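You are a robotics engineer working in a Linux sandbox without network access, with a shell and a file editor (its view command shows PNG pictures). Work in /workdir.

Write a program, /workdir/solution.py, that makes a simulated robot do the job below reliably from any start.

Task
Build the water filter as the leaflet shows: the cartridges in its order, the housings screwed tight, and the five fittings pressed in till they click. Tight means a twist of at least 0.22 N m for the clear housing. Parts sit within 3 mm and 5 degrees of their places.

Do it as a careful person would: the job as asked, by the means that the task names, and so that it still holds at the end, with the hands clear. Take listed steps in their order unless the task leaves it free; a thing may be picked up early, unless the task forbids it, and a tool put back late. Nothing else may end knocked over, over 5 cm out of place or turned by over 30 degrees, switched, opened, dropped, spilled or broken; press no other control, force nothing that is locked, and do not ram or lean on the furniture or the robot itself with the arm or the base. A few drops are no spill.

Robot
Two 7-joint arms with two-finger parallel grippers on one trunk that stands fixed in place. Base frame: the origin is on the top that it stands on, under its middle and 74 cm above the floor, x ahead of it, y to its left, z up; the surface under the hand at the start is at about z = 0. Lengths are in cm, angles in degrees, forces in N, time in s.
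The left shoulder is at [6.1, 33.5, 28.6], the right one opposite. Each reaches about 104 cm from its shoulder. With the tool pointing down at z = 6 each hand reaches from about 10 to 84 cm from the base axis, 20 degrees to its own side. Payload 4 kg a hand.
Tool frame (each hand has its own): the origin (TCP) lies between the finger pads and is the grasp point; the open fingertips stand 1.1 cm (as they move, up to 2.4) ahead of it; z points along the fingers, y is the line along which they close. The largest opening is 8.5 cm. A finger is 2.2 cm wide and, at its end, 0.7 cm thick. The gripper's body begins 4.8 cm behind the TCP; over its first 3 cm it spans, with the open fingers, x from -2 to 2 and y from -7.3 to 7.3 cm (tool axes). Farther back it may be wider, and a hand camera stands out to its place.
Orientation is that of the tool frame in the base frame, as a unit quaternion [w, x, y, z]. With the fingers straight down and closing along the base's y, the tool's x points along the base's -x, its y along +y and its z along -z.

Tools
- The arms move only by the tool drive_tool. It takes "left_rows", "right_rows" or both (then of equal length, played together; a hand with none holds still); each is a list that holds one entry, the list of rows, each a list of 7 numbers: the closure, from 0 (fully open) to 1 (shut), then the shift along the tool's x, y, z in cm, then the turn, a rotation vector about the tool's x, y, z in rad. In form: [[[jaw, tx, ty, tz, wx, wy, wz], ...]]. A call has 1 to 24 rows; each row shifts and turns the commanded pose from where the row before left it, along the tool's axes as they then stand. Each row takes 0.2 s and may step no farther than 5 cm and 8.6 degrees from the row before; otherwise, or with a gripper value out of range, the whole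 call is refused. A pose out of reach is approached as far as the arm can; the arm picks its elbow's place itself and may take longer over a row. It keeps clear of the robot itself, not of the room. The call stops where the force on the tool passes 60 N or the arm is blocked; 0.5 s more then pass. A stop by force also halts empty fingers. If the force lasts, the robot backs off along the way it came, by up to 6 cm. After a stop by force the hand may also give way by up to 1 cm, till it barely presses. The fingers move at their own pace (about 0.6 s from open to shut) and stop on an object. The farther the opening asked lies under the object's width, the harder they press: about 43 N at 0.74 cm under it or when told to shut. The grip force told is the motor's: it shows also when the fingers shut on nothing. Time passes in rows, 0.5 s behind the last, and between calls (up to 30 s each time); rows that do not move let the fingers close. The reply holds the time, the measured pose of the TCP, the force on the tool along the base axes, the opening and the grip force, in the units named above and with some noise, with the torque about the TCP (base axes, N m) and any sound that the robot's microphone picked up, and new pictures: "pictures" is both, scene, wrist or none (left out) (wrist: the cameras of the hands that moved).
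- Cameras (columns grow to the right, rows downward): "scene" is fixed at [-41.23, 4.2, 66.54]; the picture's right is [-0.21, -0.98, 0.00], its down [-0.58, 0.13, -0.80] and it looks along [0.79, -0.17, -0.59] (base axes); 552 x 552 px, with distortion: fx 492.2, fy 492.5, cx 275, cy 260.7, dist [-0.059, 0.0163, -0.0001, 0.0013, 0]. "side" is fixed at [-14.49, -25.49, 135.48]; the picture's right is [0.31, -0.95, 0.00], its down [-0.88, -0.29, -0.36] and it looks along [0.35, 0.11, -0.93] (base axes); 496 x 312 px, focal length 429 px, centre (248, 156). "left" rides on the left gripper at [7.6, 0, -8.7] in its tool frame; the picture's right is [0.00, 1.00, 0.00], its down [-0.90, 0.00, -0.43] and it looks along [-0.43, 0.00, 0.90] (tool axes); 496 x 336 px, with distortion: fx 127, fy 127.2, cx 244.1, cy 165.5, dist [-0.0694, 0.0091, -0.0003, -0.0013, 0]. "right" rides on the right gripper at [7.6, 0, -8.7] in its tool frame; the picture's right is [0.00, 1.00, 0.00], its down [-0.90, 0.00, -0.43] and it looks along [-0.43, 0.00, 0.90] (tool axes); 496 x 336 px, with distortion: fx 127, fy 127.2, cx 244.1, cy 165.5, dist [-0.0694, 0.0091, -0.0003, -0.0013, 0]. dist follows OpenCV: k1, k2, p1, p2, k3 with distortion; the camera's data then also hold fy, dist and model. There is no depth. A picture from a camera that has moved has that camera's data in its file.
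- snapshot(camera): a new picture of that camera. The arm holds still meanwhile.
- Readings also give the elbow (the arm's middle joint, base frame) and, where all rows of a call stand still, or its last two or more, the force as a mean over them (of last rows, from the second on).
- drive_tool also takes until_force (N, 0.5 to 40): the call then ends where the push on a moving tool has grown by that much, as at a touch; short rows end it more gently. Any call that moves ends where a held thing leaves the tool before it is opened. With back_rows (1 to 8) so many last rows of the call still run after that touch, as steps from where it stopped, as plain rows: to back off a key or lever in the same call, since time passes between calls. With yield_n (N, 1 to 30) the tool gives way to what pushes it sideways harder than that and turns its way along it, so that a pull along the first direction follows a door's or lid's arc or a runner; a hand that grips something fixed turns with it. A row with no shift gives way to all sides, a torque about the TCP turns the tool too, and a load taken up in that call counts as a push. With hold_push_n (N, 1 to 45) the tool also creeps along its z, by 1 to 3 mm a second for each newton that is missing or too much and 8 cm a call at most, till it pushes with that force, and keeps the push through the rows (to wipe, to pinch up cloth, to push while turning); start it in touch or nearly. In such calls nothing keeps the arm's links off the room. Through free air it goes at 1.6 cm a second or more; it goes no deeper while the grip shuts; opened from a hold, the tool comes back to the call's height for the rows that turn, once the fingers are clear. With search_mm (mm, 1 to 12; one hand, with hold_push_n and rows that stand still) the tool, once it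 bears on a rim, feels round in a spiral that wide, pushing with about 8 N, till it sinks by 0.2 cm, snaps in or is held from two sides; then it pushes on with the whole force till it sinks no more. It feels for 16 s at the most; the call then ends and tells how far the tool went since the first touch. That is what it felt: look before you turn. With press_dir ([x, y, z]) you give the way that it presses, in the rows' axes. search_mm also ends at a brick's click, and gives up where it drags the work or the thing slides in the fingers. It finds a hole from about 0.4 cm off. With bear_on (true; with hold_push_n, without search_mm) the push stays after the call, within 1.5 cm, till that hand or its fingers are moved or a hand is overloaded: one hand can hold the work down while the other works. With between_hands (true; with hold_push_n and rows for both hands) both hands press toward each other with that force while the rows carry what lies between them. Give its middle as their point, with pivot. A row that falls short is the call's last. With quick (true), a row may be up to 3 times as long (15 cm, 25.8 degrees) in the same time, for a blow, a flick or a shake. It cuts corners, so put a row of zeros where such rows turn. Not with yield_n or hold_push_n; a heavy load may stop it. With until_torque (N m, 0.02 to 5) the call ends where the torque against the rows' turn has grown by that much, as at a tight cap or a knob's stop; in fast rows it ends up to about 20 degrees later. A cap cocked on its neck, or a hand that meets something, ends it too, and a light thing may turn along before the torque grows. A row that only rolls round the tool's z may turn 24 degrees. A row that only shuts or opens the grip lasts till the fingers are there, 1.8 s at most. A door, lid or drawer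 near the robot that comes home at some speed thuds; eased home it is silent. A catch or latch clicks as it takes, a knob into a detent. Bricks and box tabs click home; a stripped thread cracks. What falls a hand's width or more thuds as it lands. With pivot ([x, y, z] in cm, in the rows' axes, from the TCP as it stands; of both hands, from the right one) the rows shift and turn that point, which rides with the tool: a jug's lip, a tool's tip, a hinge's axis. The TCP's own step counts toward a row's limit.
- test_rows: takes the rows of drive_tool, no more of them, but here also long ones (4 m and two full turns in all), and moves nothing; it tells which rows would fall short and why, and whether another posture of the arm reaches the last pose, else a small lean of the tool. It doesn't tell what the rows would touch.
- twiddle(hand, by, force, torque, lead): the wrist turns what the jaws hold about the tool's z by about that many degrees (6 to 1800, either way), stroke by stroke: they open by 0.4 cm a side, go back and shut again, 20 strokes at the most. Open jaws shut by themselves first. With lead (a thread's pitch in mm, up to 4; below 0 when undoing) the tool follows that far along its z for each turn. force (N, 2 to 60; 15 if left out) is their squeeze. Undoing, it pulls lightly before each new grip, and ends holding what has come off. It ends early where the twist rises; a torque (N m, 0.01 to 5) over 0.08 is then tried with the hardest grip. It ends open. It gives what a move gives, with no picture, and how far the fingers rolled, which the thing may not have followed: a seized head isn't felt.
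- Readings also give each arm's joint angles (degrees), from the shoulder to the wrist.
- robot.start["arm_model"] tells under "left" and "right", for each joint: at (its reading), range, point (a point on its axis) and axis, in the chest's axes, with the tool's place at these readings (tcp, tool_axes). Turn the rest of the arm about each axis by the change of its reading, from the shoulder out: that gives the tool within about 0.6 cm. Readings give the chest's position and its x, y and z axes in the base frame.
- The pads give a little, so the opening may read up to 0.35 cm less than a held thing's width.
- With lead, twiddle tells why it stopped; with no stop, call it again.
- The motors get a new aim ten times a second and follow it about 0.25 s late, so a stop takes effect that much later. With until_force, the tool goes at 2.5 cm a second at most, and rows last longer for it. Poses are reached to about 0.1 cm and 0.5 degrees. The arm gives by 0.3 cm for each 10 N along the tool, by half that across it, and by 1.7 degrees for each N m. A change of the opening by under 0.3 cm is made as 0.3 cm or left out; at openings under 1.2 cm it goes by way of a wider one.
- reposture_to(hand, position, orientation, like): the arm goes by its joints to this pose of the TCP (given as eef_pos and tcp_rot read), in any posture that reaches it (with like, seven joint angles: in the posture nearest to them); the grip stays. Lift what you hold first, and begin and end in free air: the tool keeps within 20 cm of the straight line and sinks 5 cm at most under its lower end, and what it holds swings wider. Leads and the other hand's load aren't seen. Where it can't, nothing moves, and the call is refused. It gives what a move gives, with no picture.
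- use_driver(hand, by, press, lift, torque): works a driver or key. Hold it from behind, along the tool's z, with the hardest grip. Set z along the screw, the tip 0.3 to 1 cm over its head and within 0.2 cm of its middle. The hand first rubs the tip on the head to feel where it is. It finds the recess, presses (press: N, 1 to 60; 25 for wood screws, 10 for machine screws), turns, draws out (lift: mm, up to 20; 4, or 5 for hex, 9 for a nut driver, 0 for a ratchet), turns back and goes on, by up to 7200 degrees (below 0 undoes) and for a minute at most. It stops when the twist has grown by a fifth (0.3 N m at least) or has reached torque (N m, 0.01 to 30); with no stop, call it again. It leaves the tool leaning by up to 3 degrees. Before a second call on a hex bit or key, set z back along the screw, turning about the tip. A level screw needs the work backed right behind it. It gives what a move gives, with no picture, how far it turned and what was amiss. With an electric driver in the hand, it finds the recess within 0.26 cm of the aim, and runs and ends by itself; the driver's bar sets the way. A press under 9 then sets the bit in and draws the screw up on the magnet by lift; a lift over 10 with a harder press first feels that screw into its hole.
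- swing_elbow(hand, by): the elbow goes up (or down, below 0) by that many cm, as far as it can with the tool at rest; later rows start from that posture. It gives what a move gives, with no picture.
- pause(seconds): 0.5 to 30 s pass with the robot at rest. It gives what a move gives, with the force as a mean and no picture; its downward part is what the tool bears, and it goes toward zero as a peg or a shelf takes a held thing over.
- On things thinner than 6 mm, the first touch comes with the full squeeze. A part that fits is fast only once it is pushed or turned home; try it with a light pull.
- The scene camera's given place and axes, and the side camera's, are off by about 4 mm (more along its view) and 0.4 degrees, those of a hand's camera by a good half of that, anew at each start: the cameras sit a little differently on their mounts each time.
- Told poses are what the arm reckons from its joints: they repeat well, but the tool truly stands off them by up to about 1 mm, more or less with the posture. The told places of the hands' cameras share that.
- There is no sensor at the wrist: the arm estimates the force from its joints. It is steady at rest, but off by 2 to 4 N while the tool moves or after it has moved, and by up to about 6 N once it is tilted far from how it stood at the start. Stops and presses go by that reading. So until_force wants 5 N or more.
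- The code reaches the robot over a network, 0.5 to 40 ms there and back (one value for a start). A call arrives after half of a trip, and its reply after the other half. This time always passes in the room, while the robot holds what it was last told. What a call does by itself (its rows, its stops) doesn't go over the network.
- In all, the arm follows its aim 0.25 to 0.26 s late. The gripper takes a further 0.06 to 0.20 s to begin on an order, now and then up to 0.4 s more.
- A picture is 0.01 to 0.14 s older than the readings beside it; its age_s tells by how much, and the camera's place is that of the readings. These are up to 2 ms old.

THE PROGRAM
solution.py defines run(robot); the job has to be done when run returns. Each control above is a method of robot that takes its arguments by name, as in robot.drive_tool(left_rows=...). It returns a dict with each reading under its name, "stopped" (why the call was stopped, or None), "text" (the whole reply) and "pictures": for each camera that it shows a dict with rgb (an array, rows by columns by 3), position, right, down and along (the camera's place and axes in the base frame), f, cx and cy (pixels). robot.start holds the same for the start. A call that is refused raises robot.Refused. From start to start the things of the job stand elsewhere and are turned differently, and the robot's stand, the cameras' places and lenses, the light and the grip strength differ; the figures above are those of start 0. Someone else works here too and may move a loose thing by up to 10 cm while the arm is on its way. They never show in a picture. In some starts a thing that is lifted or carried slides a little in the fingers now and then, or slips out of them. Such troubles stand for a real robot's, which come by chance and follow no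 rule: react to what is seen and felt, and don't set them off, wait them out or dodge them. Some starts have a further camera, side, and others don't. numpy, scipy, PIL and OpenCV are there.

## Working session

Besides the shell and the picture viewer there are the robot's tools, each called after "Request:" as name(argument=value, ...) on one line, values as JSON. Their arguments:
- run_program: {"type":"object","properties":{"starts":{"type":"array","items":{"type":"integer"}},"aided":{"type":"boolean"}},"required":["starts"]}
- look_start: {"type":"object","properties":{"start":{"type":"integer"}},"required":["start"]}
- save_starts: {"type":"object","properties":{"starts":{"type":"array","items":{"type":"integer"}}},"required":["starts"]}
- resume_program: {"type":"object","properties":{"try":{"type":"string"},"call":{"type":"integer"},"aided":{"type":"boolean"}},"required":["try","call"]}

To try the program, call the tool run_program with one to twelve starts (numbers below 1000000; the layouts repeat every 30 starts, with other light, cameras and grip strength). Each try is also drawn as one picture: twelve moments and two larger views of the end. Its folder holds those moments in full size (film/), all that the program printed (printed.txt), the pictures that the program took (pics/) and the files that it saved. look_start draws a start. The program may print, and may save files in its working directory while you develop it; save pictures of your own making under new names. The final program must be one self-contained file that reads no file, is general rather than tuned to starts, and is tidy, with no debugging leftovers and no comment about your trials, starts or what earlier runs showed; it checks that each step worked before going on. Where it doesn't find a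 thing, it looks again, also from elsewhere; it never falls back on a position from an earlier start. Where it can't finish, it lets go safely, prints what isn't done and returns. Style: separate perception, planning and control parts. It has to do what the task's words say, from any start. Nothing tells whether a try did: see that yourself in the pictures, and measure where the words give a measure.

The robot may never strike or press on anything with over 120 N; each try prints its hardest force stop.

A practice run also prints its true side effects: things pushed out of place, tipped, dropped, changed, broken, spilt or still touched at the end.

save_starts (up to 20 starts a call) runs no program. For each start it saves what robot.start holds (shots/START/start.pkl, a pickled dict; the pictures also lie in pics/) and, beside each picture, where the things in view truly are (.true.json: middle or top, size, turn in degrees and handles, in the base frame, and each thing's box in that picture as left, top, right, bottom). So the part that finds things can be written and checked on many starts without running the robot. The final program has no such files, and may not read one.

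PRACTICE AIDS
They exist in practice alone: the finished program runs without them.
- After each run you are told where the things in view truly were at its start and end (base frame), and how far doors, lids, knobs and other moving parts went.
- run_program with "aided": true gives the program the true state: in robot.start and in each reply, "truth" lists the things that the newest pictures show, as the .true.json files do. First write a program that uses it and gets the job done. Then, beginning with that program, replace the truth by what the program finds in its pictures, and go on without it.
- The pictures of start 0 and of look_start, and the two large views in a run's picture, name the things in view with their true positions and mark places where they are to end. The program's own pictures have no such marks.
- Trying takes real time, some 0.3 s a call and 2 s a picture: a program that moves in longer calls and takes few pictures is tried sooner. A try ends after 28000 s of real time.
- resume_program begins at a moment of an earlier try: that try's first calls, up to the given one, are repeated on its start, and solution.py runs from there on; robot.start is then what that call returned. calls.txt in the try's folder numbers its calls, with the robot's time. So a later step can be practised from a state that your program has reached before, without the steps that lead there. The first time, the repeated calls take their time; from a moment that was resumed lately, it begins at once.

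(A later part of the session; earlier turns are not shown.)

View /workdir/v/m0.png

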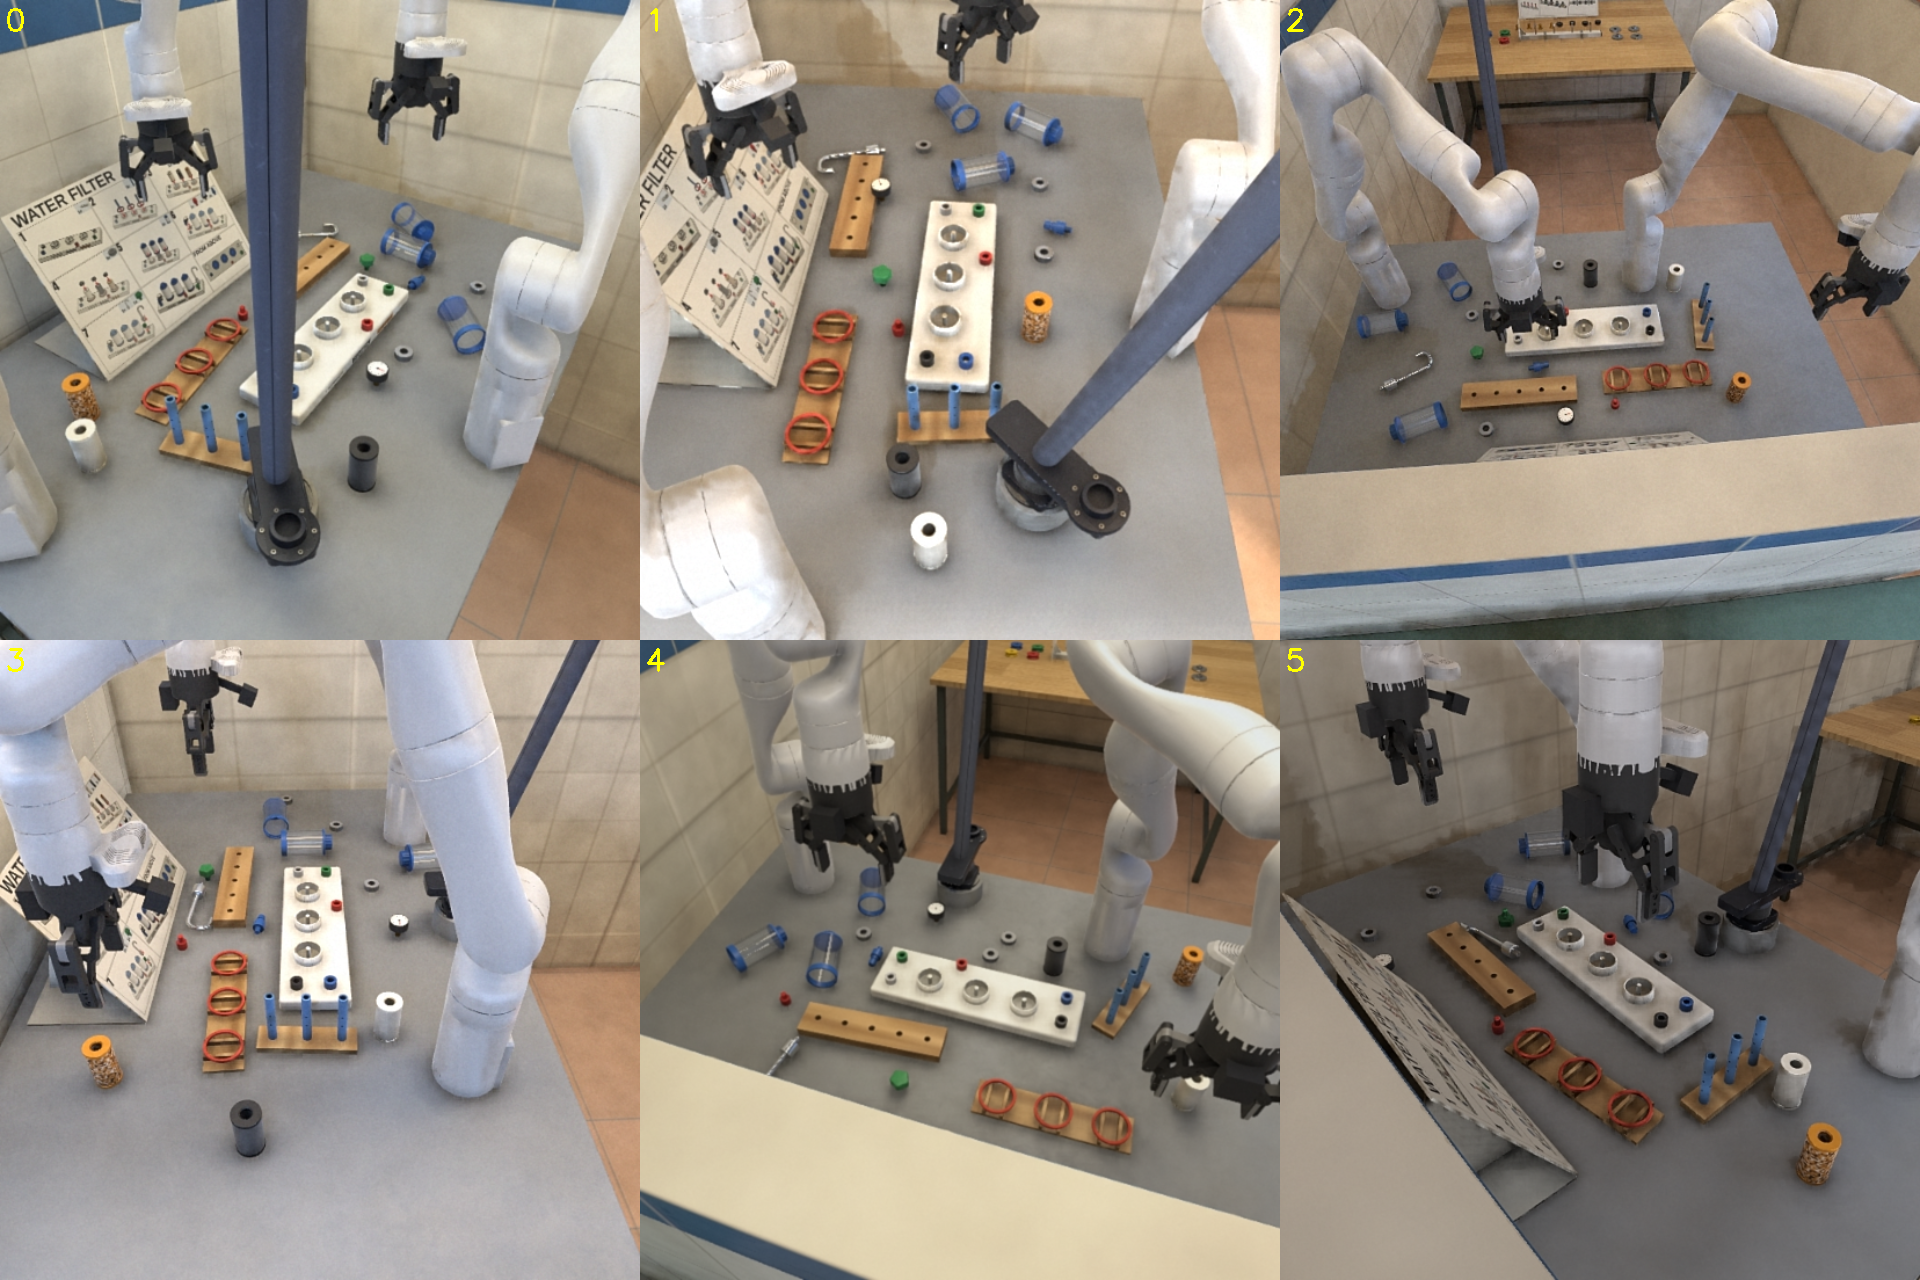

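View /workdir/v/m1.png

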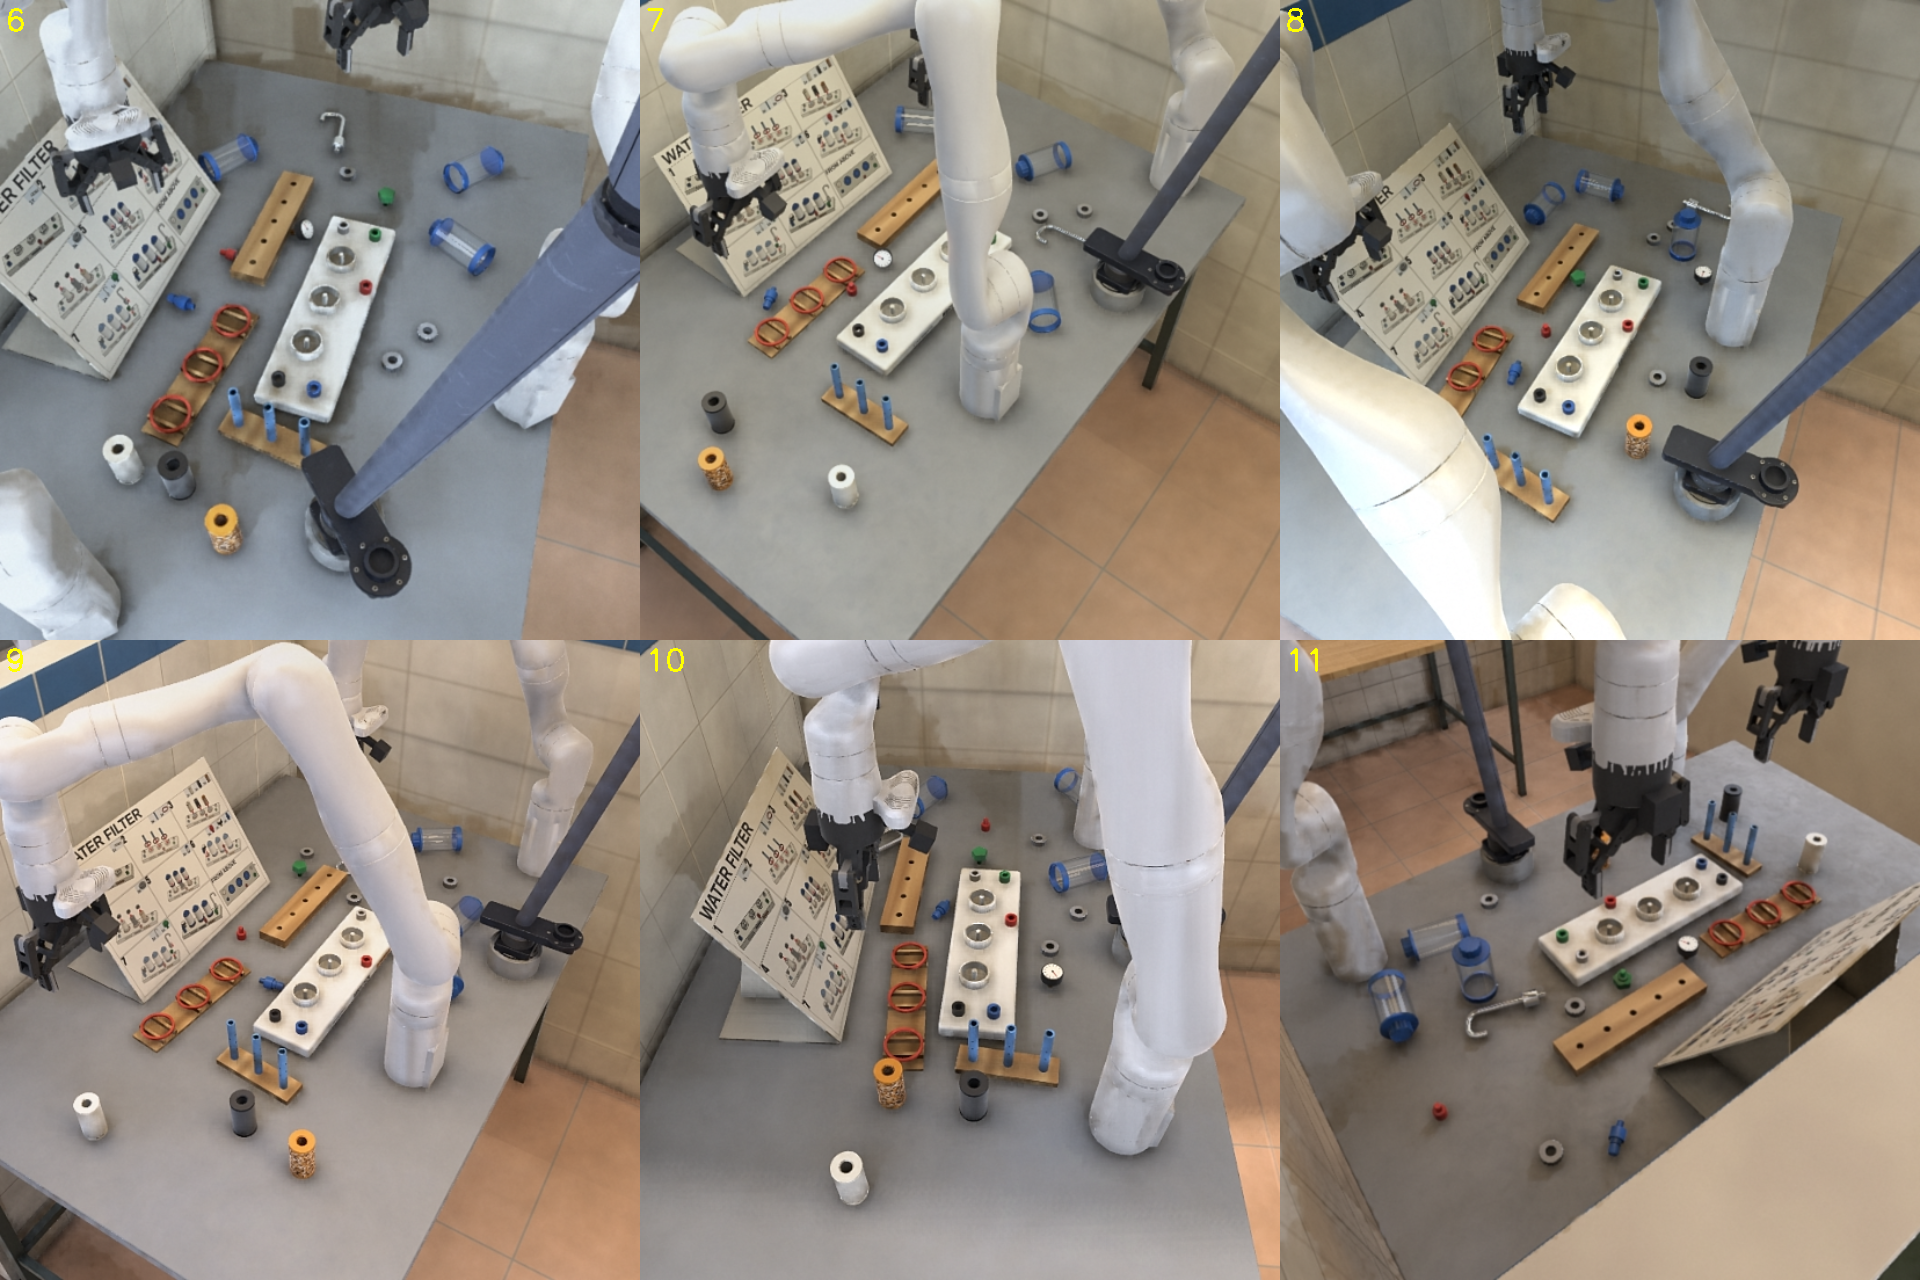

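```bash
cd /workdir; python3 -c "
import json,glob
for s in range(30):
  th={}
  for f in glob.glob(f'shots/{s}/pics/*.true.json'):
    for t in json.load(open(f))['things']:
      th[(t['name'],tuple(t['centre']))]=t
  print('---',s, len(th))
  if s<3 or 1:
    print('; '.join(f\"{t['name'].replace(' cartridge','C').replace('clear housing','H').replace('grey collar','col').replace('core tube','tube').replace('red seal','seal')} {t['centre'][0]:.0f},{t['centre'][1]:.0f}\"+(f\" y{t['yaw']:.0f}\" if t['name'] in('clear housing',) else '')+(f\" t{t['tilt']}\" if (t['tilt']!=0)!=(t['name']=='clear housing') else '') for k,t in sorted(th.items())))
"
```

```text
--- 0 16
blackC 4,-12; H 30,-38 y-3; H 55,-37 y-141; H 65,-42 y-169; tube 10,3; tube 12,8; tube 15,12; col 27,-26; col 36,-50; col 42,-47; orangeC 24,26; pressure gauge 21,-19; seal 24,14; seal 31,9; seal 38,4; whiteC 15,25
--- 1 16
blackC 12,12; H 49,-36 y-114; H 53,-54 y-169; H 69,-46 y-16; tube 10,-2; tube 14,2; tube 17,6; col 28,-31; col 42,-44; col 65,-35; orangeC 18,-18; pressure gauge 58,-19; seal 25,17; seal 31,11; seal 38,4; whiteC 3,15
--- 2 16
blackC 6,20; H 4,-16 y-149; H 17,-32 y98; H 44,-20 y-71; tube 17,47; tube 22,47; tube 28,46; col -1,12; col 15,-11; col 46,-6; orangeC 42,50; pressure gauge 45,12; seal 36,42; seal 36,33; seal 36,24; whiteC 10,42
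--- 3 16
blackC 36,44; H 3,-20 y7; H 28,-26 y-179; H 36,-38 y-86; tube 23,27; tube 29,27; tube 34,27; col 15,-13; col 21,-37; col 33,-51; orangeC 57,33; pressure gauge 12,2; seal 41,29; seal 41,20; seal 42,11; whiteC 16,26
--- 4 16
blackC 16,24; H 8,-18 y-158; H 28,-18 y-161; H 30,-32 y151; tube 16,40; tube 21,38; tube 26,36; col 11,14; col 16,12; col 18,-15; orangeC 10,48; pressure gauge 10,-2; seal 46,39; seal 46,30; seal 46,21; whiteC 37,50
--- 5 16
blackC 9,-2; H 5,-19 y-135; H 11,-49 y-30; H 27,-38 y-60; tube 24,21; tube 30,21; tube 35,21; col 17,-5; col 38,-50; col 54,-45; orangeC 32,37; pressure gauge 56,-32; seal 44,16; seal 45,7; seal 47,-2; whiteC 25,28
--- 6 16
blackC 15,17; H 34,-40 y17; H 48,-53 y-84; H 72,-14 y-77; tube 12,-0; tube 16,3; tube 20,6; col 20,-19; col 22,-26; col 60,-32; orangeC 6,14; pressure gauge 50,-18 t57; seal 26,14; seal 31,7; seal 37,0; whiteC 21,22
--- 7 16
blackC 37,64; H 9,12 y-50; H 29,-18 y64; H 56,-13 y-59; tube 15,48; tube 20,48; tube 25,49; col 15,-14; col 22,-7; col 51,-18; orangeC 30,71; pressure gauge 39,21 t58; seal 43,28; seal 43,38; seal 43,46; whiteC 12,62
--- 8 16
blackC 7,-17; H 21,-49 y-87 t0; H 46,-60 y-179; H 55,-48 y88; tube 21,12; tube 26,12; tube 31,11; col 14,-16; col 26,-56; col 28,-50; orangeC 12,-2; pressure gauge 15,-42; seal 44,8; seal 45,-1; seal 45,-10; whiteC 33,20
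--- 9 16
blackC 23,58; H 9,12 y125; H 13,-4 y-99; H 28,-27 y34; tube 22,48; tube 27,48; tube 32,48; col 20,-16; col 35,-1; col 52,-10; orangeC 12,59; pressure gauge 27,-6; seal 45,31; seal 46,40; seal 47,49; whiteC 43,70
--- 10 16
blackC 27,33; H 9,-46 y122; H 10,-18 y-153; H 43,-41 y-121; tube 17,26; tube 22,25; tube 27,25; col 11,-8; col 16,1; col 18,-30; orangeC 38,32; pressure gauge 16,9; seal 38,24; seal 39,15; seal 40,6; whiteC 41,46
--- 11 16
blackC 14,46; H 12,-21 y-103; H 21,-33 y-11; H 24,-20 y-90 t0; tube 18,36; tube 23,37; tube 28,37; col 7,-8; col 36,-10; col 53,-26; orangeC 10,15; pressure gauge 38,12; seal 40,20; seal 40,29; seal 40,38; whiteC 36,47
--- 12 16
blackC 55,45; H 7,-15 y67; H 26,-32 y111; H 36,-22 y-89 t0; tube 16,35; tube 21,36; tube 26,36; col 10,8; col 36,3; col 42,-29; orangeC 14,26; pressure gauge 55,-14; seal 39,20; seal 40,29; seal 41,38; whiteC 35,49
--- 13 16
blackC 10,7; H 39,-45 y24; H 55,-57 y178; H 69,-41 y-104; tube 13,-0; tube 17,4; tube 20,7; col 26,-26; col 37,-34; col 46,-50; orangeC -5,7; pressure gauge 56,-29; seal 28,10; seal 35,4; seal 41,-2; whiteC 2,-14
--- 14 16
blackC 10,19; H 9,-8 y93; H 15,-21 y153; H 34,-21 y-92; tube 22,39; tube 27,39; tube 32,39; col 8,11; col 15,-30; col 40,-31; orangeC 52,55; pressure gauge 35,-11; seal 43,38; seal 44,29; seal 45,20; whiteC 40,54
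--- 15 16
blackC 30,48; H 6,-16 y-130; H 20,-23 y-81; H 35,-28 y-160; tube 18,39; tube 23,38; tube 28,38; col 9,11; col 10,4; col 25,-26; orangeC 42,55; pressure gauge 42,8; seal 37,38; seal 37,29; seal 38,20; whiteC 46,41
--- 16 16
blackC 15,45; H 4,17 y75; H 22,-27 y74; H 24,-8 y73; tube 25,53; tube 30,51; tube 35,49; col 34,-7; col 35,-22; col 37,23; orangeC 28,60; pressure gauge 45,-11; seal 44,32; seal 45,41; seal 46,50; whiteC 46,58
--- 17 16
blackC 42,32; H 4,-45 y-178; H 15,-63 y45; H 51,-56 y176; tube 14,7; tube 19,9; tube 24,11; col 15,-44; col 33,-47; col 49,-32; orangeC 29,19; pressure gauge 14,-32; seal 43,-12; seal 43,-2; seal 43,6; whiteC 43,19
--- 18 16
blackC 21,57; H 14,-9 y-6; H 15,-22 y-66; H 35,-3 y-17; tube 23,46; tube 28,46; tube 34,45; col 9,20; col 13,12; col 35,-27; orangeC 29,57; pressure gauge 37,20; seal 43,34; seal 44,43; seal 44,52; whiteC 4,45
--- 19 16
blackC 18,44; H 5,-14 y146; H 23,-43 y-106; H 43,-42 y94; tube 17,28; tube 22,27; tube 27,26; col 26,-25; col 34,-28; col 50,-26; orangeC 15,7; pressure gauge 49,-12; seal 41,32; seal 41,23; seal 42,14; whiteC 14,14
--- 20 16
blackC 18,48; H 26,-11 y179; H 30,-26 y161; H 51,-24 y-83; tube 23,38; tube 28,37; tube 33,36; col 10,7; col 13,17; col 52,-14; orangeC 58,38; pressure gauge 38,11; seal 41,37; seal 41,28; seal 42,19; whiteC 36,48
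--- 21 16
blackC 33,44; H 18,-27 y-165; H 40,-46 y88; H 59,-23 y-98; tube 25,32; tube 30,31; tube 36,30; col 16,-14; col 32,-42; col 42,-31; orangeC 40,38; pressure gauge 12,6; seal 43,11; seal 44,20; seal 44,29; whiteC 18,29
--- 22 16
blackC 35,36; H 12,-5 y63; H 21,-28 y-10; H 41,-45 y-152; tube 21,26; tube 26,26; tube 31,27; col 17,-19; col 26,-44; col 32,-27; orangeC 22,42; pressure gauge 49,-11; seal 41,10; seal 41,19; seal 42,28; whiteC 14,19
--- 23 16
blackC 34,46; H 21,-44 y-115; H 29,-28 y175; H 44,-38 y-151; tube 24,25; tube 29,26; tube 34,28; col 12,-6; col 13,-24; col 37,-1; orangeC 16,13; pressure gauge 49,-15; seal 44,6; seal 45,15; seal 46,24; whiteC 49,34
--- 24 16
blackC 28,43; H 10,-46 y-153; H 20,-33 y-107 t0; H 46,-43 y-26; tube 16,24; tube 21,23; tube 26,23; col 12,-20; col 12,-3; col 23,-43; orangeC 3,17; pressure gauge 2,-24; seal 35,28; seal 35,19; seal 36,10; whiteC 46,26
--- 25 16
blackC 15,34; blue hose connector 48,10 t91; H 20,-28 y-88; H 35,-13 y-94 t0; H 50,-22 y167; tube 25,39; tube 30,38; tube 35,37; col 16,-10; col 33,-36; orangeC 38,50; pressure gauge 39,9; seal 43,19; seal 44,28; seal 45,37; whiteC 26,48
--- 26 16
blackC 44,46; H 12,-18 y9; H 13,9 y13; H 31,-13 y92; tube 23,39; tube 28,41; tube 33,43; col 18,-35; col 23,-14; col 41,-22; orangeC 3,24; pressure gauge 50,-3; seal 42,19; seal 43,28; seal 43,37; whiteC 18,60
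--- 27 16
blackC -10,21; H 40,-48 y-141; H 41,-26 y-151; H 64,-25 y-121; tube -12,6; tube -8,10; tube -4,14; col 19,-30; col 31,-36; col 34,-22; orangeC 2,24; pressure gauge 14,38; seal 14,26; seal 20,20; seal 28,15; whiteC -6,27
--- 28 16
blackC 12,2; H 35,-25 y-40; H 36,-33 y162; H 39,-45 y-15; tube 22,28; tube 27,30; tube 32,31; col 6,-9; col 12,-22; col 57,-30; orangeC 13,21; pressure gauge 48,-13; seal 40,24; seal 42,16; seal 44,7; whiteC 41,35
--- 29 16
blackC 6,16; H 5,-17 y66; H 22,-33 y60; H 33,-46 y157; tube 15,29; tube 20,28; tube 26,28; col 9,6; col 46,-37; col 56,-25; orangeC 48,36; pressure gauge 14,-17; seal 38,32; seal 39,23; seal 40,14; whiteC 24,39
```

```bash
cd /workdir; mkdir -p dev; cat > dev/geo.py <<'EOF'
import numpy as np, cv2, pickle, json
from scipy.spatial.transform import Rotation as Rot
class Cam:
    def __init__(s,p):
        s.rgb=p.get('rgb'); s.pos=np.array(p['position'],float)
        s.R=np.array([p['right'],p['down'],p['along']],float)
        s.K=np.array([[p['f'],0,p['cx']],[0,p.get('fy',p['f']),p['cy']],[0,0,1.]])
        s.dist=np.array(p.get('dist',[0]*5),float)
    def project(s,P):
        P=np.asarray(P,float); c=(P-s.pos)@s.R.T
        x=c[...,0]/c[...,2]; y=c[...,1]/c[...,2]; r2=x*x+y*y
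        k1,k2,p1,p2,k3=s.dist
        g=1+r2*(k1+r2*(k2+r2*k3))
        xd=x*g+2*p1*x*y+p2*(r2+2*x*x); yd=y*g+p1*(r2+2*y*y)+2*p2*x*y
        return np.stack([s.K[0,0]*xd+s.K[0,2],s.K[1,1]*yd+s.K[1,2]],-1)
    def ray(s,uv):
        uv=np.asarray(uv,float).reshape(-1,1,2)
        n=cv2.undistortPointsIter(uv,s.K,s.dist,None,None,(3,50,1e-9)).reshape(-1,2)
        d=np.c_[n,np.ones(len(n))]@s.R
        return d/np.linalg.norm(d,axis=1,keepdims=True)
    def on_plane(s,uv,z=0):
        d=s.ray(uv); return s.pos+d*((z-s.pos[2])/d[:,2:3])
    def ortho(s,x0,x1,y0,y1,z=0,ppc=10):
        xs=np.arange(x1,x0,-1/ppc); ys=np.arange(y1,y0,-1/ppc)
        X,Y=np.meshgrid(xs,ys,indexing='ij')
        P=np.stack([X,Y,np.full_like(X,z)],-1)
        uv=s.project(P).astype(np.float32)
        c=(P-s.pos)@s.R.T
        bad=(c[...,2]<1e-3)|(np.hypot(c[...,0],c[...,1])>3.2*c[...,2])
        uv[bad]=-10
        return cv2.remap(s.rgb,uv[...,0],uv[...,1],cv2.INTER_CUBIC)
def tri(cams,uvs):
    A=np.zeros((3,3));b=np.zeros(3)
    for c,uv in zip(cams,uvs):
        d=c.ray(uv)[0]; M=np.eye(3)-np.outer(d,d); A+=M; b+=M@c.pos
    return np.linalg.solve(A,b)
def load(s): return pickle.load(open(f'/workdir/shots/{s}/start.pkl','rb'))
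EOF
cd dev; python3 -c "
from geo import *
d=load(0); side=Cam(d['pictures']['side']); sc=Cam(d['pictures']['scene'])
f=lambda *a:np.array(a)/2.5
print('leaf TL',tri([side,sc],[f(286,164),f(2,468)]))
print('leaf BL',tri([side,sc],[f(382,354),f(233,821)]))
print('leaf BR',side.on_plane(f(650,230),0.2))
for n,a,b in [('s2',(647,412),(706,698)),('s3',(706,382),(762,642)),('red',(696,434),(792,694)),('green',(765,386),(838,618)),('steel',(745,353),(782,599)),('gv',(786,306),(792,556)),('rp',(573,322),(523,662)),('blue',(825,381),(898,609))]:
  print(n,tri([side,sc],[f(*a),f(*b)]))
for a in [(502,447),(543,520),(797,396),(754,328),(712,195),(790,195)]: print(side.on_plane(f(*a),2.5))
"

```

```text
leaf TL [40.51598186 34.08429675 27.69611716]
leaf BL [30.04886444 23.20356628  2.26004134]
leaf BR [[60.72769034 -5.31897751  0.2       ]]
s2 [ 32.01132938 -13.61344167   6.13890835]
s3 [ 38.30611088 -19.74644245   6.17679374]
red [ 31.19933911 -20.43211883   5.99160379]
green [ 40.22713008 -27.09859318   6.1681872 ]
steel [ 43.93692983 -23.27233546   6.19797629]
gv [ 52.95481807 -26.75619524   4.68052555]
rp [41.62419019 -0.14886963  4.78598686]
blue [ 44.78850512 -34.55713115   2.94270186]
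[[22.60795173  2.91835959  2.5       ]]
[[15.07556294 -5.46179403  2.5       ]]
[[ 41.54674307 -31.85401491   2.5       ]]
[[ 49.34432725 -23.74877814   2.5       ]]
[[ 67.68898945 -12.38194126   2.5       ]]
[[ 71.18401825 -23.01703849   2.5       ]]
```

```bash
cd /workdir; cat > dev/xl.py <<'EOF'
"""exploration helpers"""
import numpy as np, pickle, cv2, json, os
from scipy.spatial.transform import Rotation as Rot
def quat2R(q): return Rot.from_quat([q[1],q[2],q[3],q[0]]).as_matrix()
def R2quat(R):
    q=Rot.from_matrix(R).as_quat(); return [float(q[3]),float(q[0]),float(q[1]),float(q[2])]
DOWN=np.diag([-1.,1,-1])
def rz(a): return Rot.from_euler('z',a,degrees=True).as_matrix()
def ry(a): return Rot.from_euler('y',a,degrees=True).as_matrix()
def rx(a): return Rot.from_euler('x',a,degrees=True).as_matrix()
def down(yaw,pitch=0): return rz(yaw)@DOWN@ry(pitch)
CAM=np.array([7.6,0,-8.7]); ALONG=np.array([-0.43,0,0.903])
class X:
    def __init__(s,robot):
        s.r=robot; s.last=robot.start; s.jaw={'left':0.,'right':0.}; s.n=0; s.log=[]
    def pose(s,h): return np.array(s.last[h+'_eef_pos']),quat2R(s.last[h+'_tcp_rot'])
    def rows(s,h,p,R,jaw=None,step=4.8,astep=8.3):
        p0,R0=s.pose(h); p=np.array(p,float)
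        rv=Rot.from_matrix(R0.T@R).as_rotvec()
        n=int(max(1,np.ceil(np.linalg.norm(p-p0)/step),np.ceil(np.degrees(np.linalg.norm(rv))/astep)))
        out=[];Rc=R0
        for i in range(n):
            out.append([s.jaw[h] if jaw is None else jaw]+list(map(float,Rc.T@(p-p0)/n))+list(map(float,rv/n)))
            Rc=Rc@Rot.from_rotvec(rv/n).as_matrix()
        return out
    def drive(s,h,rows,**k):
        s.jaw[h]=rows[-1][0]
        s.last=s.r.drive_tool(**{h+'_rows':[rows]},**k); return s.last
    def go(s,h,p,R=None,jaw=None,step=4.8,astep=8.3,**k):
        if R is None: R=s.pose(h)[1]
        rows=s.rows(h,p,R,jaw,step,astep)
        while rows:
            r=s.drive(h,rows[:24],**k); rows=rows[24:]
            if r['stopped']: print('STOP',r['stopped']); break
        p1,R1=s.pose(h)
        print('go',h,np.round(p,2),'err',np.round(p1-p,2),'ang %.2f'%np.degrees(Rot.from_matrix(R1.T@R).magnitude()),'F',r[h+'_force'],'q',r[h+'_joint angles'],'t',r['t'])
        return r
    def snap(s,cam,name):
        r=s.r.snapshot(camera=cam)
        p=dict(r['pictures'][cam]); p['truth']=r.get('truth')
        for k in s.last:
            if k.startswith(('left','right')): p[k]=r.get(k,s.last[k])
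        pickle.dump(p,open(f'/workdir/cap/{name}.pkl','wb')); return r
    def look(s,h,target,dist,yaw,pitch,name):
        R=down(yaw,pitch); p=np.array(target,float)-R@(CAM+ALONG*dist)
        s.go(h,p,R); return s.snap(h,name)
EOF
mkdir -p cap; cat > solution.py <<'EOF'
import sys,os,time
def run(robot):
    print(os.getcwd(),sys.version,os.listdir('.'),os.path.exists('/workdir/dev/xl.py'))
    print([a for a in dir(robot) if not a.startswith('__')])
    sys.path.insert(0,'/workdir/dev')
    from xl import X,down,np
    x=X(robot)
    print(robot.start.keys())
    t=time.time()
    r=x.go('left',[30,5,24],down(0)); print(r['text']); print(r.keys(), time.time()-t)
    r=x.go('left',[30,5,24],down(45))
    r=x.snap('left','a0'); print(r['text'],r.keys(), time.time()-t)
    print(r.get('truth'))
EOF
```

```text
(no output)
```

Request:
run_program(starts=[0], aided=true)

```text
start 0: the program ran to its end; ended at 3 s after 3 calls; force stops 0; side effects: none; picture: runs/003_start0/film.png
truly, at the start (base frame, cm): red seal middle [23.8, 14.5, 1.9], turned -37.0 degrees; core tube middle [10.1, 3.0, 5.6], turned -28.0 degrees; white cartridge middle [14.6, 24.6, 3.6], turned 178.0 degrees; grey collar middle [26.6, -25.9, 0.6], turned -165.0 degrees; red seal middle [31.0, 9.1, 1.9], turned -37.0 degrees; core tube middle [12.5, 7.6, 5.6], turned -28.0 degrees; black cartridge middle [3.8, -12.0, 3.6], turned -74.0 degrees; grey collar middle [36.0, -50.5, 0.6], turned 177.0 degrees; red seal middle [38.2, 3.8, 1.9], turned -37.0 degrees; core tube middle [15.0, 12.2, 5.6], turned -28.0 degrees; orange cartridge middle [24.1, 26.3, 3.6], turned 155.0 degrees; grey collar middle [41.9, -46.9, 0.6], turned 145.0 degrees; clear housing middle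 [55.1, -37.0, 2.9], turned -141.0 degrees; clear housing middle [30.1, -37.5, 2.9], turned -3.0 degrees; clear housing middle [65.2, -41.7, 2.9], turned -169.0 degrees; pressure gauge middle [21.1, -19.4, 1.8], turned -1.0 degrees
truly, at the end (base frame, cm): red seal middle [23.8, 14.5, 1.9], turned -37.0 degrees; core tube middle [10.1, 3.0, 5.6], turned -28.0 degrees; white cartridge middle [14.6, 24.6, 3.6], turned 178.0 degrees; grey collar middle [26.6, -25.9, 0.6], turned -165.0 degrees; red seal middle [31.0, 9.1, 1.9], turned -37.0 degrees; core tube middle [12.5, 7.6, 5.6], turned -28.0 degrees; black cartridge middle [3.8, -12.0, 3.6], turned -74.0 degrees; grey collar middle [36.0, -50.5, 0.6], turned 177.0 degrees; red seal middle [38.2, 3.8, 1.9], turned -37.0 degrees; core tube middle [15.0, 12.2, 5.6], turned -28.0 degrees; orange cartridge middle [24.1, 26.3, 3.6], turned 155.0 degrees; grey collar middle [41.9, -46.9, 0.6], turned 145.0 degrees; clear housing middle [55.1, -37.0, 2.9], turned -141.0 degrees; clear housing middle [30.1, -37.5, 2.9], turned -3.0 degrees; clear housing middle [65.2, -41.7, 2.9], turned -169.0 degrees; pressure gauge middle [21.1, -19.4, 1.8], turned -1.0 degrees
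r_width', 'right_grip_force', 'right_joint angles', 'right_elbow', "left joints allow a turn about the tool's z of", 'chest position', 'chest axes', 'truth', 'pictures']) 1.5809388160705566
go left [30  5 24] err [ 0.07  0.   -0.05] ang 0.31 F [-0.1, -0.5, 0.7] q [29.7, 14.5, -24.2, 104.5, 6.6, 62.7, 78.5] t 3.4
taken dict_keys(['stopped', 'text', 'taken', 'truth', 'pictures']) 3.562525987625122
[{'name': 'red seal', 'centre': [23.8, 14.5, 1.9], 'size': [6.0, 6.0, 0.5], 'yaw': -37.0, 'tilt': 0, 'foot_top_z': [1.6, 2.1]}, {'name': 'core tube', 'centre': [10.1, 3.0, 5.6], 'size': [1.4, 1.3, 8.8], 'yaw': -28.0, 'tilt': 0, 'foot_top_z': [1.2, 10.0]}, {'name': 'white cartridge', 'centre': [14.6, 24.6, 3.6], 'size': [3.9, 3.8, 7.2], 'yaw': 178.0, 'tilt': 0, 'foot_top_z': [0.0, 7.2]}, {'name': 'grey collar', 'centre': [26.6, -25.9, 0.6], 'size': [3.1, 3.1, 1.2], 'yaw': -165.0, 'tilt': 0, 'foot_top_z': [0.0, 1.2]}, {'name': 'red seal', 'centre': [31.0, 9.1, 1.9], 'size': [6.0, 6.0, 0.5], 'yaw': -37.0, 'tilt': 0, 'foot_top_z': [1.6, 2.1]}, {'name': 'core tube', 'centre': [12.5, 7.6, 5.6], 'size': [1.4, 1.3, 8.8], 'yaw': -28.0, 'tilt': 0, 'foot_top_z': [1.2, 10.0]}, {'name': 'black cartridge', 'centre': [3.8, -12.0, 3.6], 'size': [3.9, 3.8, 7.2], 'yaw': -74.0, 'tilt': 0, 'foot_top_z': [0.0, 7.2]}, {'name': 'grey collar', 'centre': [36.0, -50.5, 0.6], 'size': [3.1, 3.1, 1.2], 'yaw': 177.0, 'tilt': 0, 'foot_top_z': [0.0, 1.2]}, {'name': 'red seal', 'centre': [38.2, 3.8, 1.9], 'size': [6.0, 6.0, 0.5], 'yaw': -37.0, 'tilt': 0, 'foot_top_z': [1.6, 2.1]}, {'name': 'core tube', 'centre': [15.0, 12.2, 5.6], 'size': [1.4, 1.3, 8.8], 'yaw': -28.0, 'tilt': 0, 'foot_top_z': [1.2, 10.0]}, {'name': 'orange cartridge', 'centre': [24.1, 26.3, 3.6], 'size': [3.9, 3.8, 7.2], 'yaw': 155.0, 'tilt': 0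, 'foot_top_z': [0.0, 7.2]}, {'name': 'grey collar', 'centre': [41.9, -46.9, 0.6], 'size': [3.1, 3.1, 1.2], 'yaw': 145.0, 'tilt': 0, 'foot_top_z': [0.0, 1.2]}, {'name': 'clear housing', 'centre': [55.1, -37.0, 2.9], 'size': [5.8, 5.8, 11.0], 'yaw': -141.0, 'tilt': 90, 'foot_top_z': [0.0, 5.8]}, {'name': 'clear housing', 'centre': [30.1, -37.5, 2.9], 'size': [5.8, 5.8, 11.0], 'yaw': -3.0, 'tilt': 90, 'foot_top_z': [0.0, 5.8]}, {'name': 'clear housing', 'centre': [65.2, -41.7, 2.9], 'size': [5.8, 5.8, 11.0], 'yaw': -169.0, 'tilt': 90, 'foot_top_z': [0.0, 5.8]}, {'name': 'pressure gauge', 'centre': [21.1, -19.4, 1.8], 'size': [3.6, 3.6, 3.6], 'yaw': -1.0, 'tilt': 0, 'foot_top_z': [0.0, 3.6]}]
```

```bash
cd /workdir; ls -R runs/003_start0 | head -40; cut -c1-600 runs/003_start0/printed.txt | head -40; cat runs/003_start0/calls.txt | cut -c1-300; ls cap
```

```text
runs/003_start0:
calls.txt
film
film.png
pics
printed.txt
solution.py

runs/003_start0/film:
00_0s.png
01_0s.png
02_0s.png
03_0s.png
04_0s.png
05_0s.png
06_3s.png
07_3s.png
08_3s.png
09_3s.png
10_3s.png
11_3s.png

runs/003_start0/pics:
000_left.json
000_left.png
000_right.json
000_right.png
000_scene.json
000_scene.png
000_side.json
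000_side.png
003_left.json
003_left.png
/workdir/runs/003_start0 3.13.15 (main, Aug  5 2026, 12:25:43) [GCC 15.3.0] ['.link', 'solution.py', 'printed.txt', 'pics'] True
['Refused', '_answer', '_n', 'start']
dict_keys(['stopped', 'text', 't', 'left_eef_pos', 'left_tcp_rot', 'left_force', 'left_wrist_torque', 'left_gripper_width', 'left_grip_force', 'left_joint angles', 'left_elbow', 'right_eef_pos', 'right_tcp_rot', 'right_force', 'right_wrist_torque', 'right_gripper_width', 'right_grip_force', 'right_joint angles', 'right_elbow', 'chest position', 'chest axes', 'truth', 'pictures', 'arm_model'])
go left [30  5 24] err [-0.05  0.01  0.1 ] ang 0.11 F [0.7, 1.8, 1.4] q [23.5, 15.1, -32.2, 104.6, 9.1, 62.8, 121.0] t 1.6
t: 1.6
left_eef_pos: [29.95, 5.01, 24.1]
left_tcp_rot: [0.001, 0.0, 1.0, 0.0]
left_force: [0.7, 1.8, 1.4]
left_wrist_torque: [-0.26, 0.08, -0.05]
left_gripper_width: 8.53
left_grip_force: 0.0
left_joint angles: [23.5, 15.1, -32.2, 104.6, 9.1, 62.8, 121.0]
left_elbow: [16.0, 29.3, 69.29]
right_eef_pos: [44.88, -30.63, 32.17]
right_tcp_rot: [0.0, 0.0, 1.0, 0.001]
right_force: [-0.1, 0.0, -0.1]
right_wrist_torque: [0.0, -0.01, 0.0]
right_gripper_width: 8.53
right_grip_force: 0.2
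right_joint angles: [-47.6, 33.8, -85.5, 89.5, 33.6, 87.8, 141.6]
right_elbow: [20.61, -50.6, 63.89]
left joints allow a turn about the tool's z of: [120.0, -310.0]
chest position: [0.0, 0.0, 28.59]
chest axes: [[1.0, 0.0, 0.0], [0.0, 1.0, 0.0], [0.0, 0.0, 1.0]]
dict_keys(['stopped', 'text', 't', 'left_eef_pos', 'left_tcp_rot', 'left_force', 'left_wrist_torque', 'left_gripper_width', 'left_grip_force', 'left_joint angles', 'left_elbow', 'right_eef_pos', 'right_tcp_rot', 'right_force', 'right_wrist_torque', 'right_gripper_width', 'right_grip_force', 'right_joint angles', 'right_elbow', "left joints allow a turn about the tool's z of", 'chest position', 'chest axes', 'truth', 'pictures']) 1.5809388160705566
go left [30  5 24] err [ 0.07  0.   -0.05] ang 0.31 F [-0.1, -0.5, 0.7] q [29.7, 14.5, -24.2, 104.5, 6.6, 62.7, 78.5] t 3.4
taken dict_keys(['stopped', 'text', 'taken', 'truth', 'pictures']) 3.562525987625122
[{'name': 'red seal', 'centre': [23.8, 14.5, 1.9], 'size': [6.0, 6.0, 0.5], 'yaw': -37.0, 'tilt': 0, 'foot_top_z': [1.6, 2.1]}, {'name': 'core tube', 'centre': [10.1, 3.0, 5.6], 'size': [1.4, 1.3, 8.8], 'yaw': -28.0, 'tilt': 0, 'foot_top_z': [1.2, 10.0]}, {'name': 'white cartridge', 'centre': [14.6, 24.6, 3.6], 'size': [3.9, 3.8, 7.2], 'yaw': 178.0, 'tilt': 0, 'foot_top_z': [0.0, 7.2]}, {'name': 'grey collar', 'centre': [26.6, -25.9, 0.6], 'size': [3.1, 3.1, 1.2], 'yaw': -165.0, 'tilt': 0, 'foot_top_z': [0.0, 1.2]}, {'name': 'red seal', 'centre': [31.0, 9.1, 1.9], 'size': [6.0, 6.0, 0.5], 'yaw
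1 1.6 s drive_tool
2 3.4 s drive_tool
3 3.4 s snapshot
a0.pkl
```

```bash
cd /workdir; cat > solution.py <<'EOF'
import sys,os,time
def run(robot):
    sys.path.insert(0,'/workdir/dev')
    from xl import X,down,np
    x=X(robot)
    x.go('right',[45,-45,32],down(0))
    BL=np.array([28.8,23.0,0]); ex=np.array([.75,-.66,0]); up=np.array([.33,.375,.866])
    x.go('left',[33,5,26],down(48,-30))
    k=0
    for j,v in enumerate([23,14,6]):
        for u in ([7,21,35] if j!=1 else [35,21,7]):
            x.look('left',BL+ex*u+up*v,17 if j<2 else 19,48,-30 if j<2 else -10,f'leaf{k}'); k+=1
    x.go('left',[33,5,26],down(48))
    c=np.array([32,-13.6,3]); 
    for u in (-14,-7,0,7,14):
        x.look('left',c+ex*u,17,48,0,f'base{u}')
    x.go('left',[33,5,26],down(48))
    x.snap('scene','sc0')
EOF
```

```text
(no output)
```

Request:
run_program(starts=[0])

```text
start 0: the program ran to its end; ended at 27 s after 33 calls; force stops 0; side effects: none; picture: runs/004_start0/film.png
truly, at the start (base frame, cm): red seal middle [23.8, 14.5, 1.9], turned -37.0 degrees; core tube middle [10.1, 3.0, 5.6], turned -28.0 degrees; white cartridge middle [14.6, 24.6, 3.6], turned 178.0 degrees; grey collar middle [26.6, -25.9, 0.6], turned -165.0 degrees; red seal middle [31.0, 9.1, 1.9], turned -37.0 degrees; core tube middle [12.5, 7.6, 5.6], turned -28.0 degrees; black cartridge middle [3.8, -12.0, 3.6], turned -74.0 degrees; grey collar middle [36.0, -50.5, 0.6], turned 177.0 degrees; red seal middle [38.2, 3.8, 1.9], turned -37.0 degrees; core tube middle [15.0, 12.2, 5.6], turned -28.0 degrees; orange cartridge middle [24.1, 26.3, 3.6], turned 155.0 degrees; grey collar middle [41.9, -46.9, 0.6], turned 145.0 degrees; clear housing middle [55.1, -37.0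, 2.9], turned -141.0 degrees; clear housing middle [30.1, -37.5, 2.9], turned -3.0 degrees; clear housing middle [65.2, -41.7, 2.9], turned -169.0 degrees; pressure gauge middle [21.1, -19.4, 1.8], turned -1.0 degrees
truly, at the end (base frame, cm): red seal middle [23.8, 14.5, 1.9], turned -37.0 degrees; core tube middle [10.1, 3.0, 5.6], turned -28.0 degrees; white cartridge middle [14.6, 24.6, 3.6], turned 178.0 degrees; grey collar middle [26.6, -25.9, 0.6], turned -165.0 degrees; red seal middle [31.0, 9.1, 1.9], turned -37.0 degrees; core tube middle [12.5, 7.6, 5.6], turned -28.0 degrees; black cartridge middle [3.8, -12.0, 3.6], turned -74.0 degrees; grey collar middle [36.0, -50.5, 0.6], turned 177.0 degrees; red seal middle [38.2, 3.8, 1.9], turned -37.0 degrees; core tube middle [15.0, 12.2, 5.6], turned -28.0 degrees; orange cartridge middle [24.1, 26.3, 3.6], turned 155.0 degrees; grey collar middle [41.9, -46.9, 0.6], turned 145.0 degrees; clear housing middle [55.1, -37.0, 2.9], turned -141.0 degrees; clear housing middle [30.1, -37.5, 2.9], turned -3.0 degrees; clear housing middle [65.2, -41.7, 2.9], turned -169.0 degrees; pressure gauge middle [21.1, -19.4, 1.8], turned -1.0 degrees
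go right [ 45 -45  32] err [-0.02  0.06 -0.02] ang 0.00 F [2.0, -0.7, 0.2] q [-64.9, 38.9, -88.2, 86.6, 38.9, 91.4, 158.5] t 2.0
go left [33  5 26] err [ 0.02 -0.03  0.06] ang 0.43 F [-0.5, 0.7, 0.3] q [72.3, 20.9, 7.2, 97.7, 25.8, 75.4, 57.1] t 4.0
go left [39.58 24.72 25.82] err [ 0.03 -0.04  0.03] ang 0.28 F [1.0, 1.0, 0.5] q [52.9, 6.2, 14.0, 118.2, 33.7, 59.1, 74.5] t 6.3
go left [50.08 15.48 25.82] err [-0.01  0.01 -0.13] ang 0.51 F [-1.2, 2.5, -1.8] q [51.5, 23.9, 15.8, 94.3, 26.6, 63.2, 82.5] t 7.4
go left [60.58  6.24 25.82] err [-0.    0.19  0.28] ang 0.25 F [0.0, -0.2, 0.0] q [46.9, 41.3, 13.2, 62.8, 22.1, 74.9, 89.4] t 9.3
go left [57.61  2.87 18.03] err [-0.05 -0.07 -0.05] ang 0.34 F [-1.0, 0.3, 0.6] q [52.6, 45.8, 14.6, 69.9, 21.6, 66.8, 80.8] t 10.4
go left [47.11 12.11 18.03] err [ 0.03 -0.12 -0.08] ang 0.57 F [1.1, 0.2, 0.5] q [57.3, 30.2, 16.0, 100.7, 27.3, 54.5, 71.5] t 12.3
go left [36.61 21.35 18.03] err [0.08 0.05 0.  ] ang 0.72 F [2.0, 1.2, -0.8] q [64.4, 14.7, 19.5, 126.8, 35.5, 46.3, 60.2] t 13.4
go left [34.67 19.12 13.43] err [-0.06  0.1  -0.07] ang 0.59 F [-0.4, 0.5, 0.2] q [45.4, 16.5, 12.1, 126.8, 11.6, 36.6, 89.2] t 15.4
go left [45.17  9.88 13.43] err [ 0.13 -0.03  0.  ] ang 0.48 F [-1.4, 0.6, 1.7] q [44.5, 30.8, 10.9, 100.9, 5.8, 48.1, 92.7] t 16.5
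go left [55.67  0.64 13.43] err [-0.02  0.03  0.13] ang 0.39 F [-1.1, 0.0, -0.3] q [42.6, 46.3, 8.7, 69.7, 4.3, 63.6, 93.3] t 17.6
go left [33  5 26] err [-0.27  0.2  -0.1 ] ang 0.90 F [0.9, 0.2, 1.1] q [48.8, 12.9, 3.3, 101.1, -0.5, 65.3, 87.0] t 19.4
go left [21.69 -4.14  9.65] err [-0.03  0.09 -0.07] ang 0.15 F [-0.8, 0.9, 1.7] q [67.1, 29.5, 0.3, 112.1, -0.3, 38.5, 65.5] t 21.1
go left [26.94 -8.76  9.65] err [ 0.09 -0.04 -0.01] ang 0.34 F [-0.2, 1.6, 1.4] q [63.9, 35.7, 1.4, 99.1, -1.4, 45.5, 70.3] t 22.0
go left [ 32.19 -13.38   9.65] err [ 0.03 -0.01  0.01] ang 0.27 F [-0.6, -0.6, 0.2] q [60.8, 42.4, 1.0, 84.9, -1.0, 52.9, 72.6] t 23.0
go left [ 37.44 -18.     9.65] err [-0.04  0.04  0.07] ang 0.19 F [0.9, 0.6, 1.0] q [58.7, 49.9, 0.9, 68.6, -0.6, 61.5, 73.9] t 23.9
go left [ 42.69 -22.62   9.65] err [ 0.04  0.01 -0.04] ang 0.33 F [-1.7, 0.7, 0.6] q [56.8, 60.2, 0.8, 46.3, -0.6, 73.5, 75.5] t 24.8
go left [33  5 26] err [ 0.07  0.19 -0.1 ] ang 0.54 F [-0.2, 1.0, -0.9] q [47.3, 13.4, 2.0, 100.2, -0.4, 66.0, 87.1] t 26.8
```

```bash
cd /workdir/dev; cat > rect.py <<'EOF'
from geo import *
def cap(n): return Cam(pickle.load(open(f'/workdir/cap/{n}.pkl','rb')))
def rect(c,o,ex,ey,w,h,ppc):
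    U,V=np.meshgrid(np.arange(0,w,1/ppc),np.arange(0,h,1/ppc))
    P=o+U[...,None]*ex+V[...,None]*ey
    uv=c.project(P).astype(np.float32)
    return cv2.remap(c.rgb,uv[...,0],uv[...,1],cv2.INTER_CUBIC)
def save(n,im): cv2.imwrite(f'/workdir/v/{n}.png',im[:,:,::-1])
EOF
python3 -c "
from rect import *
BL=np.array([28.8,23.0,0]); ex=np.array([.75,-.66,0]); up=np.array([.33,.375,.866])
k=0;rows=[]
for j,v in enumerate([23,14,6]):
  row=[]
  for u in ([7,21,35] if j!=1 else [35,21,7]):
    c=cap(f'leaf{k}');k+=1
    row.append(rect(c,BL+ex*(u-8)+up*(v+5.5),ex,-up,16,11,40))
  rows.append(np.hstack(row if j!=1 else row[::-1]))
save('leaf',np.vstack(rows))
"

```

```text
(no output)
```

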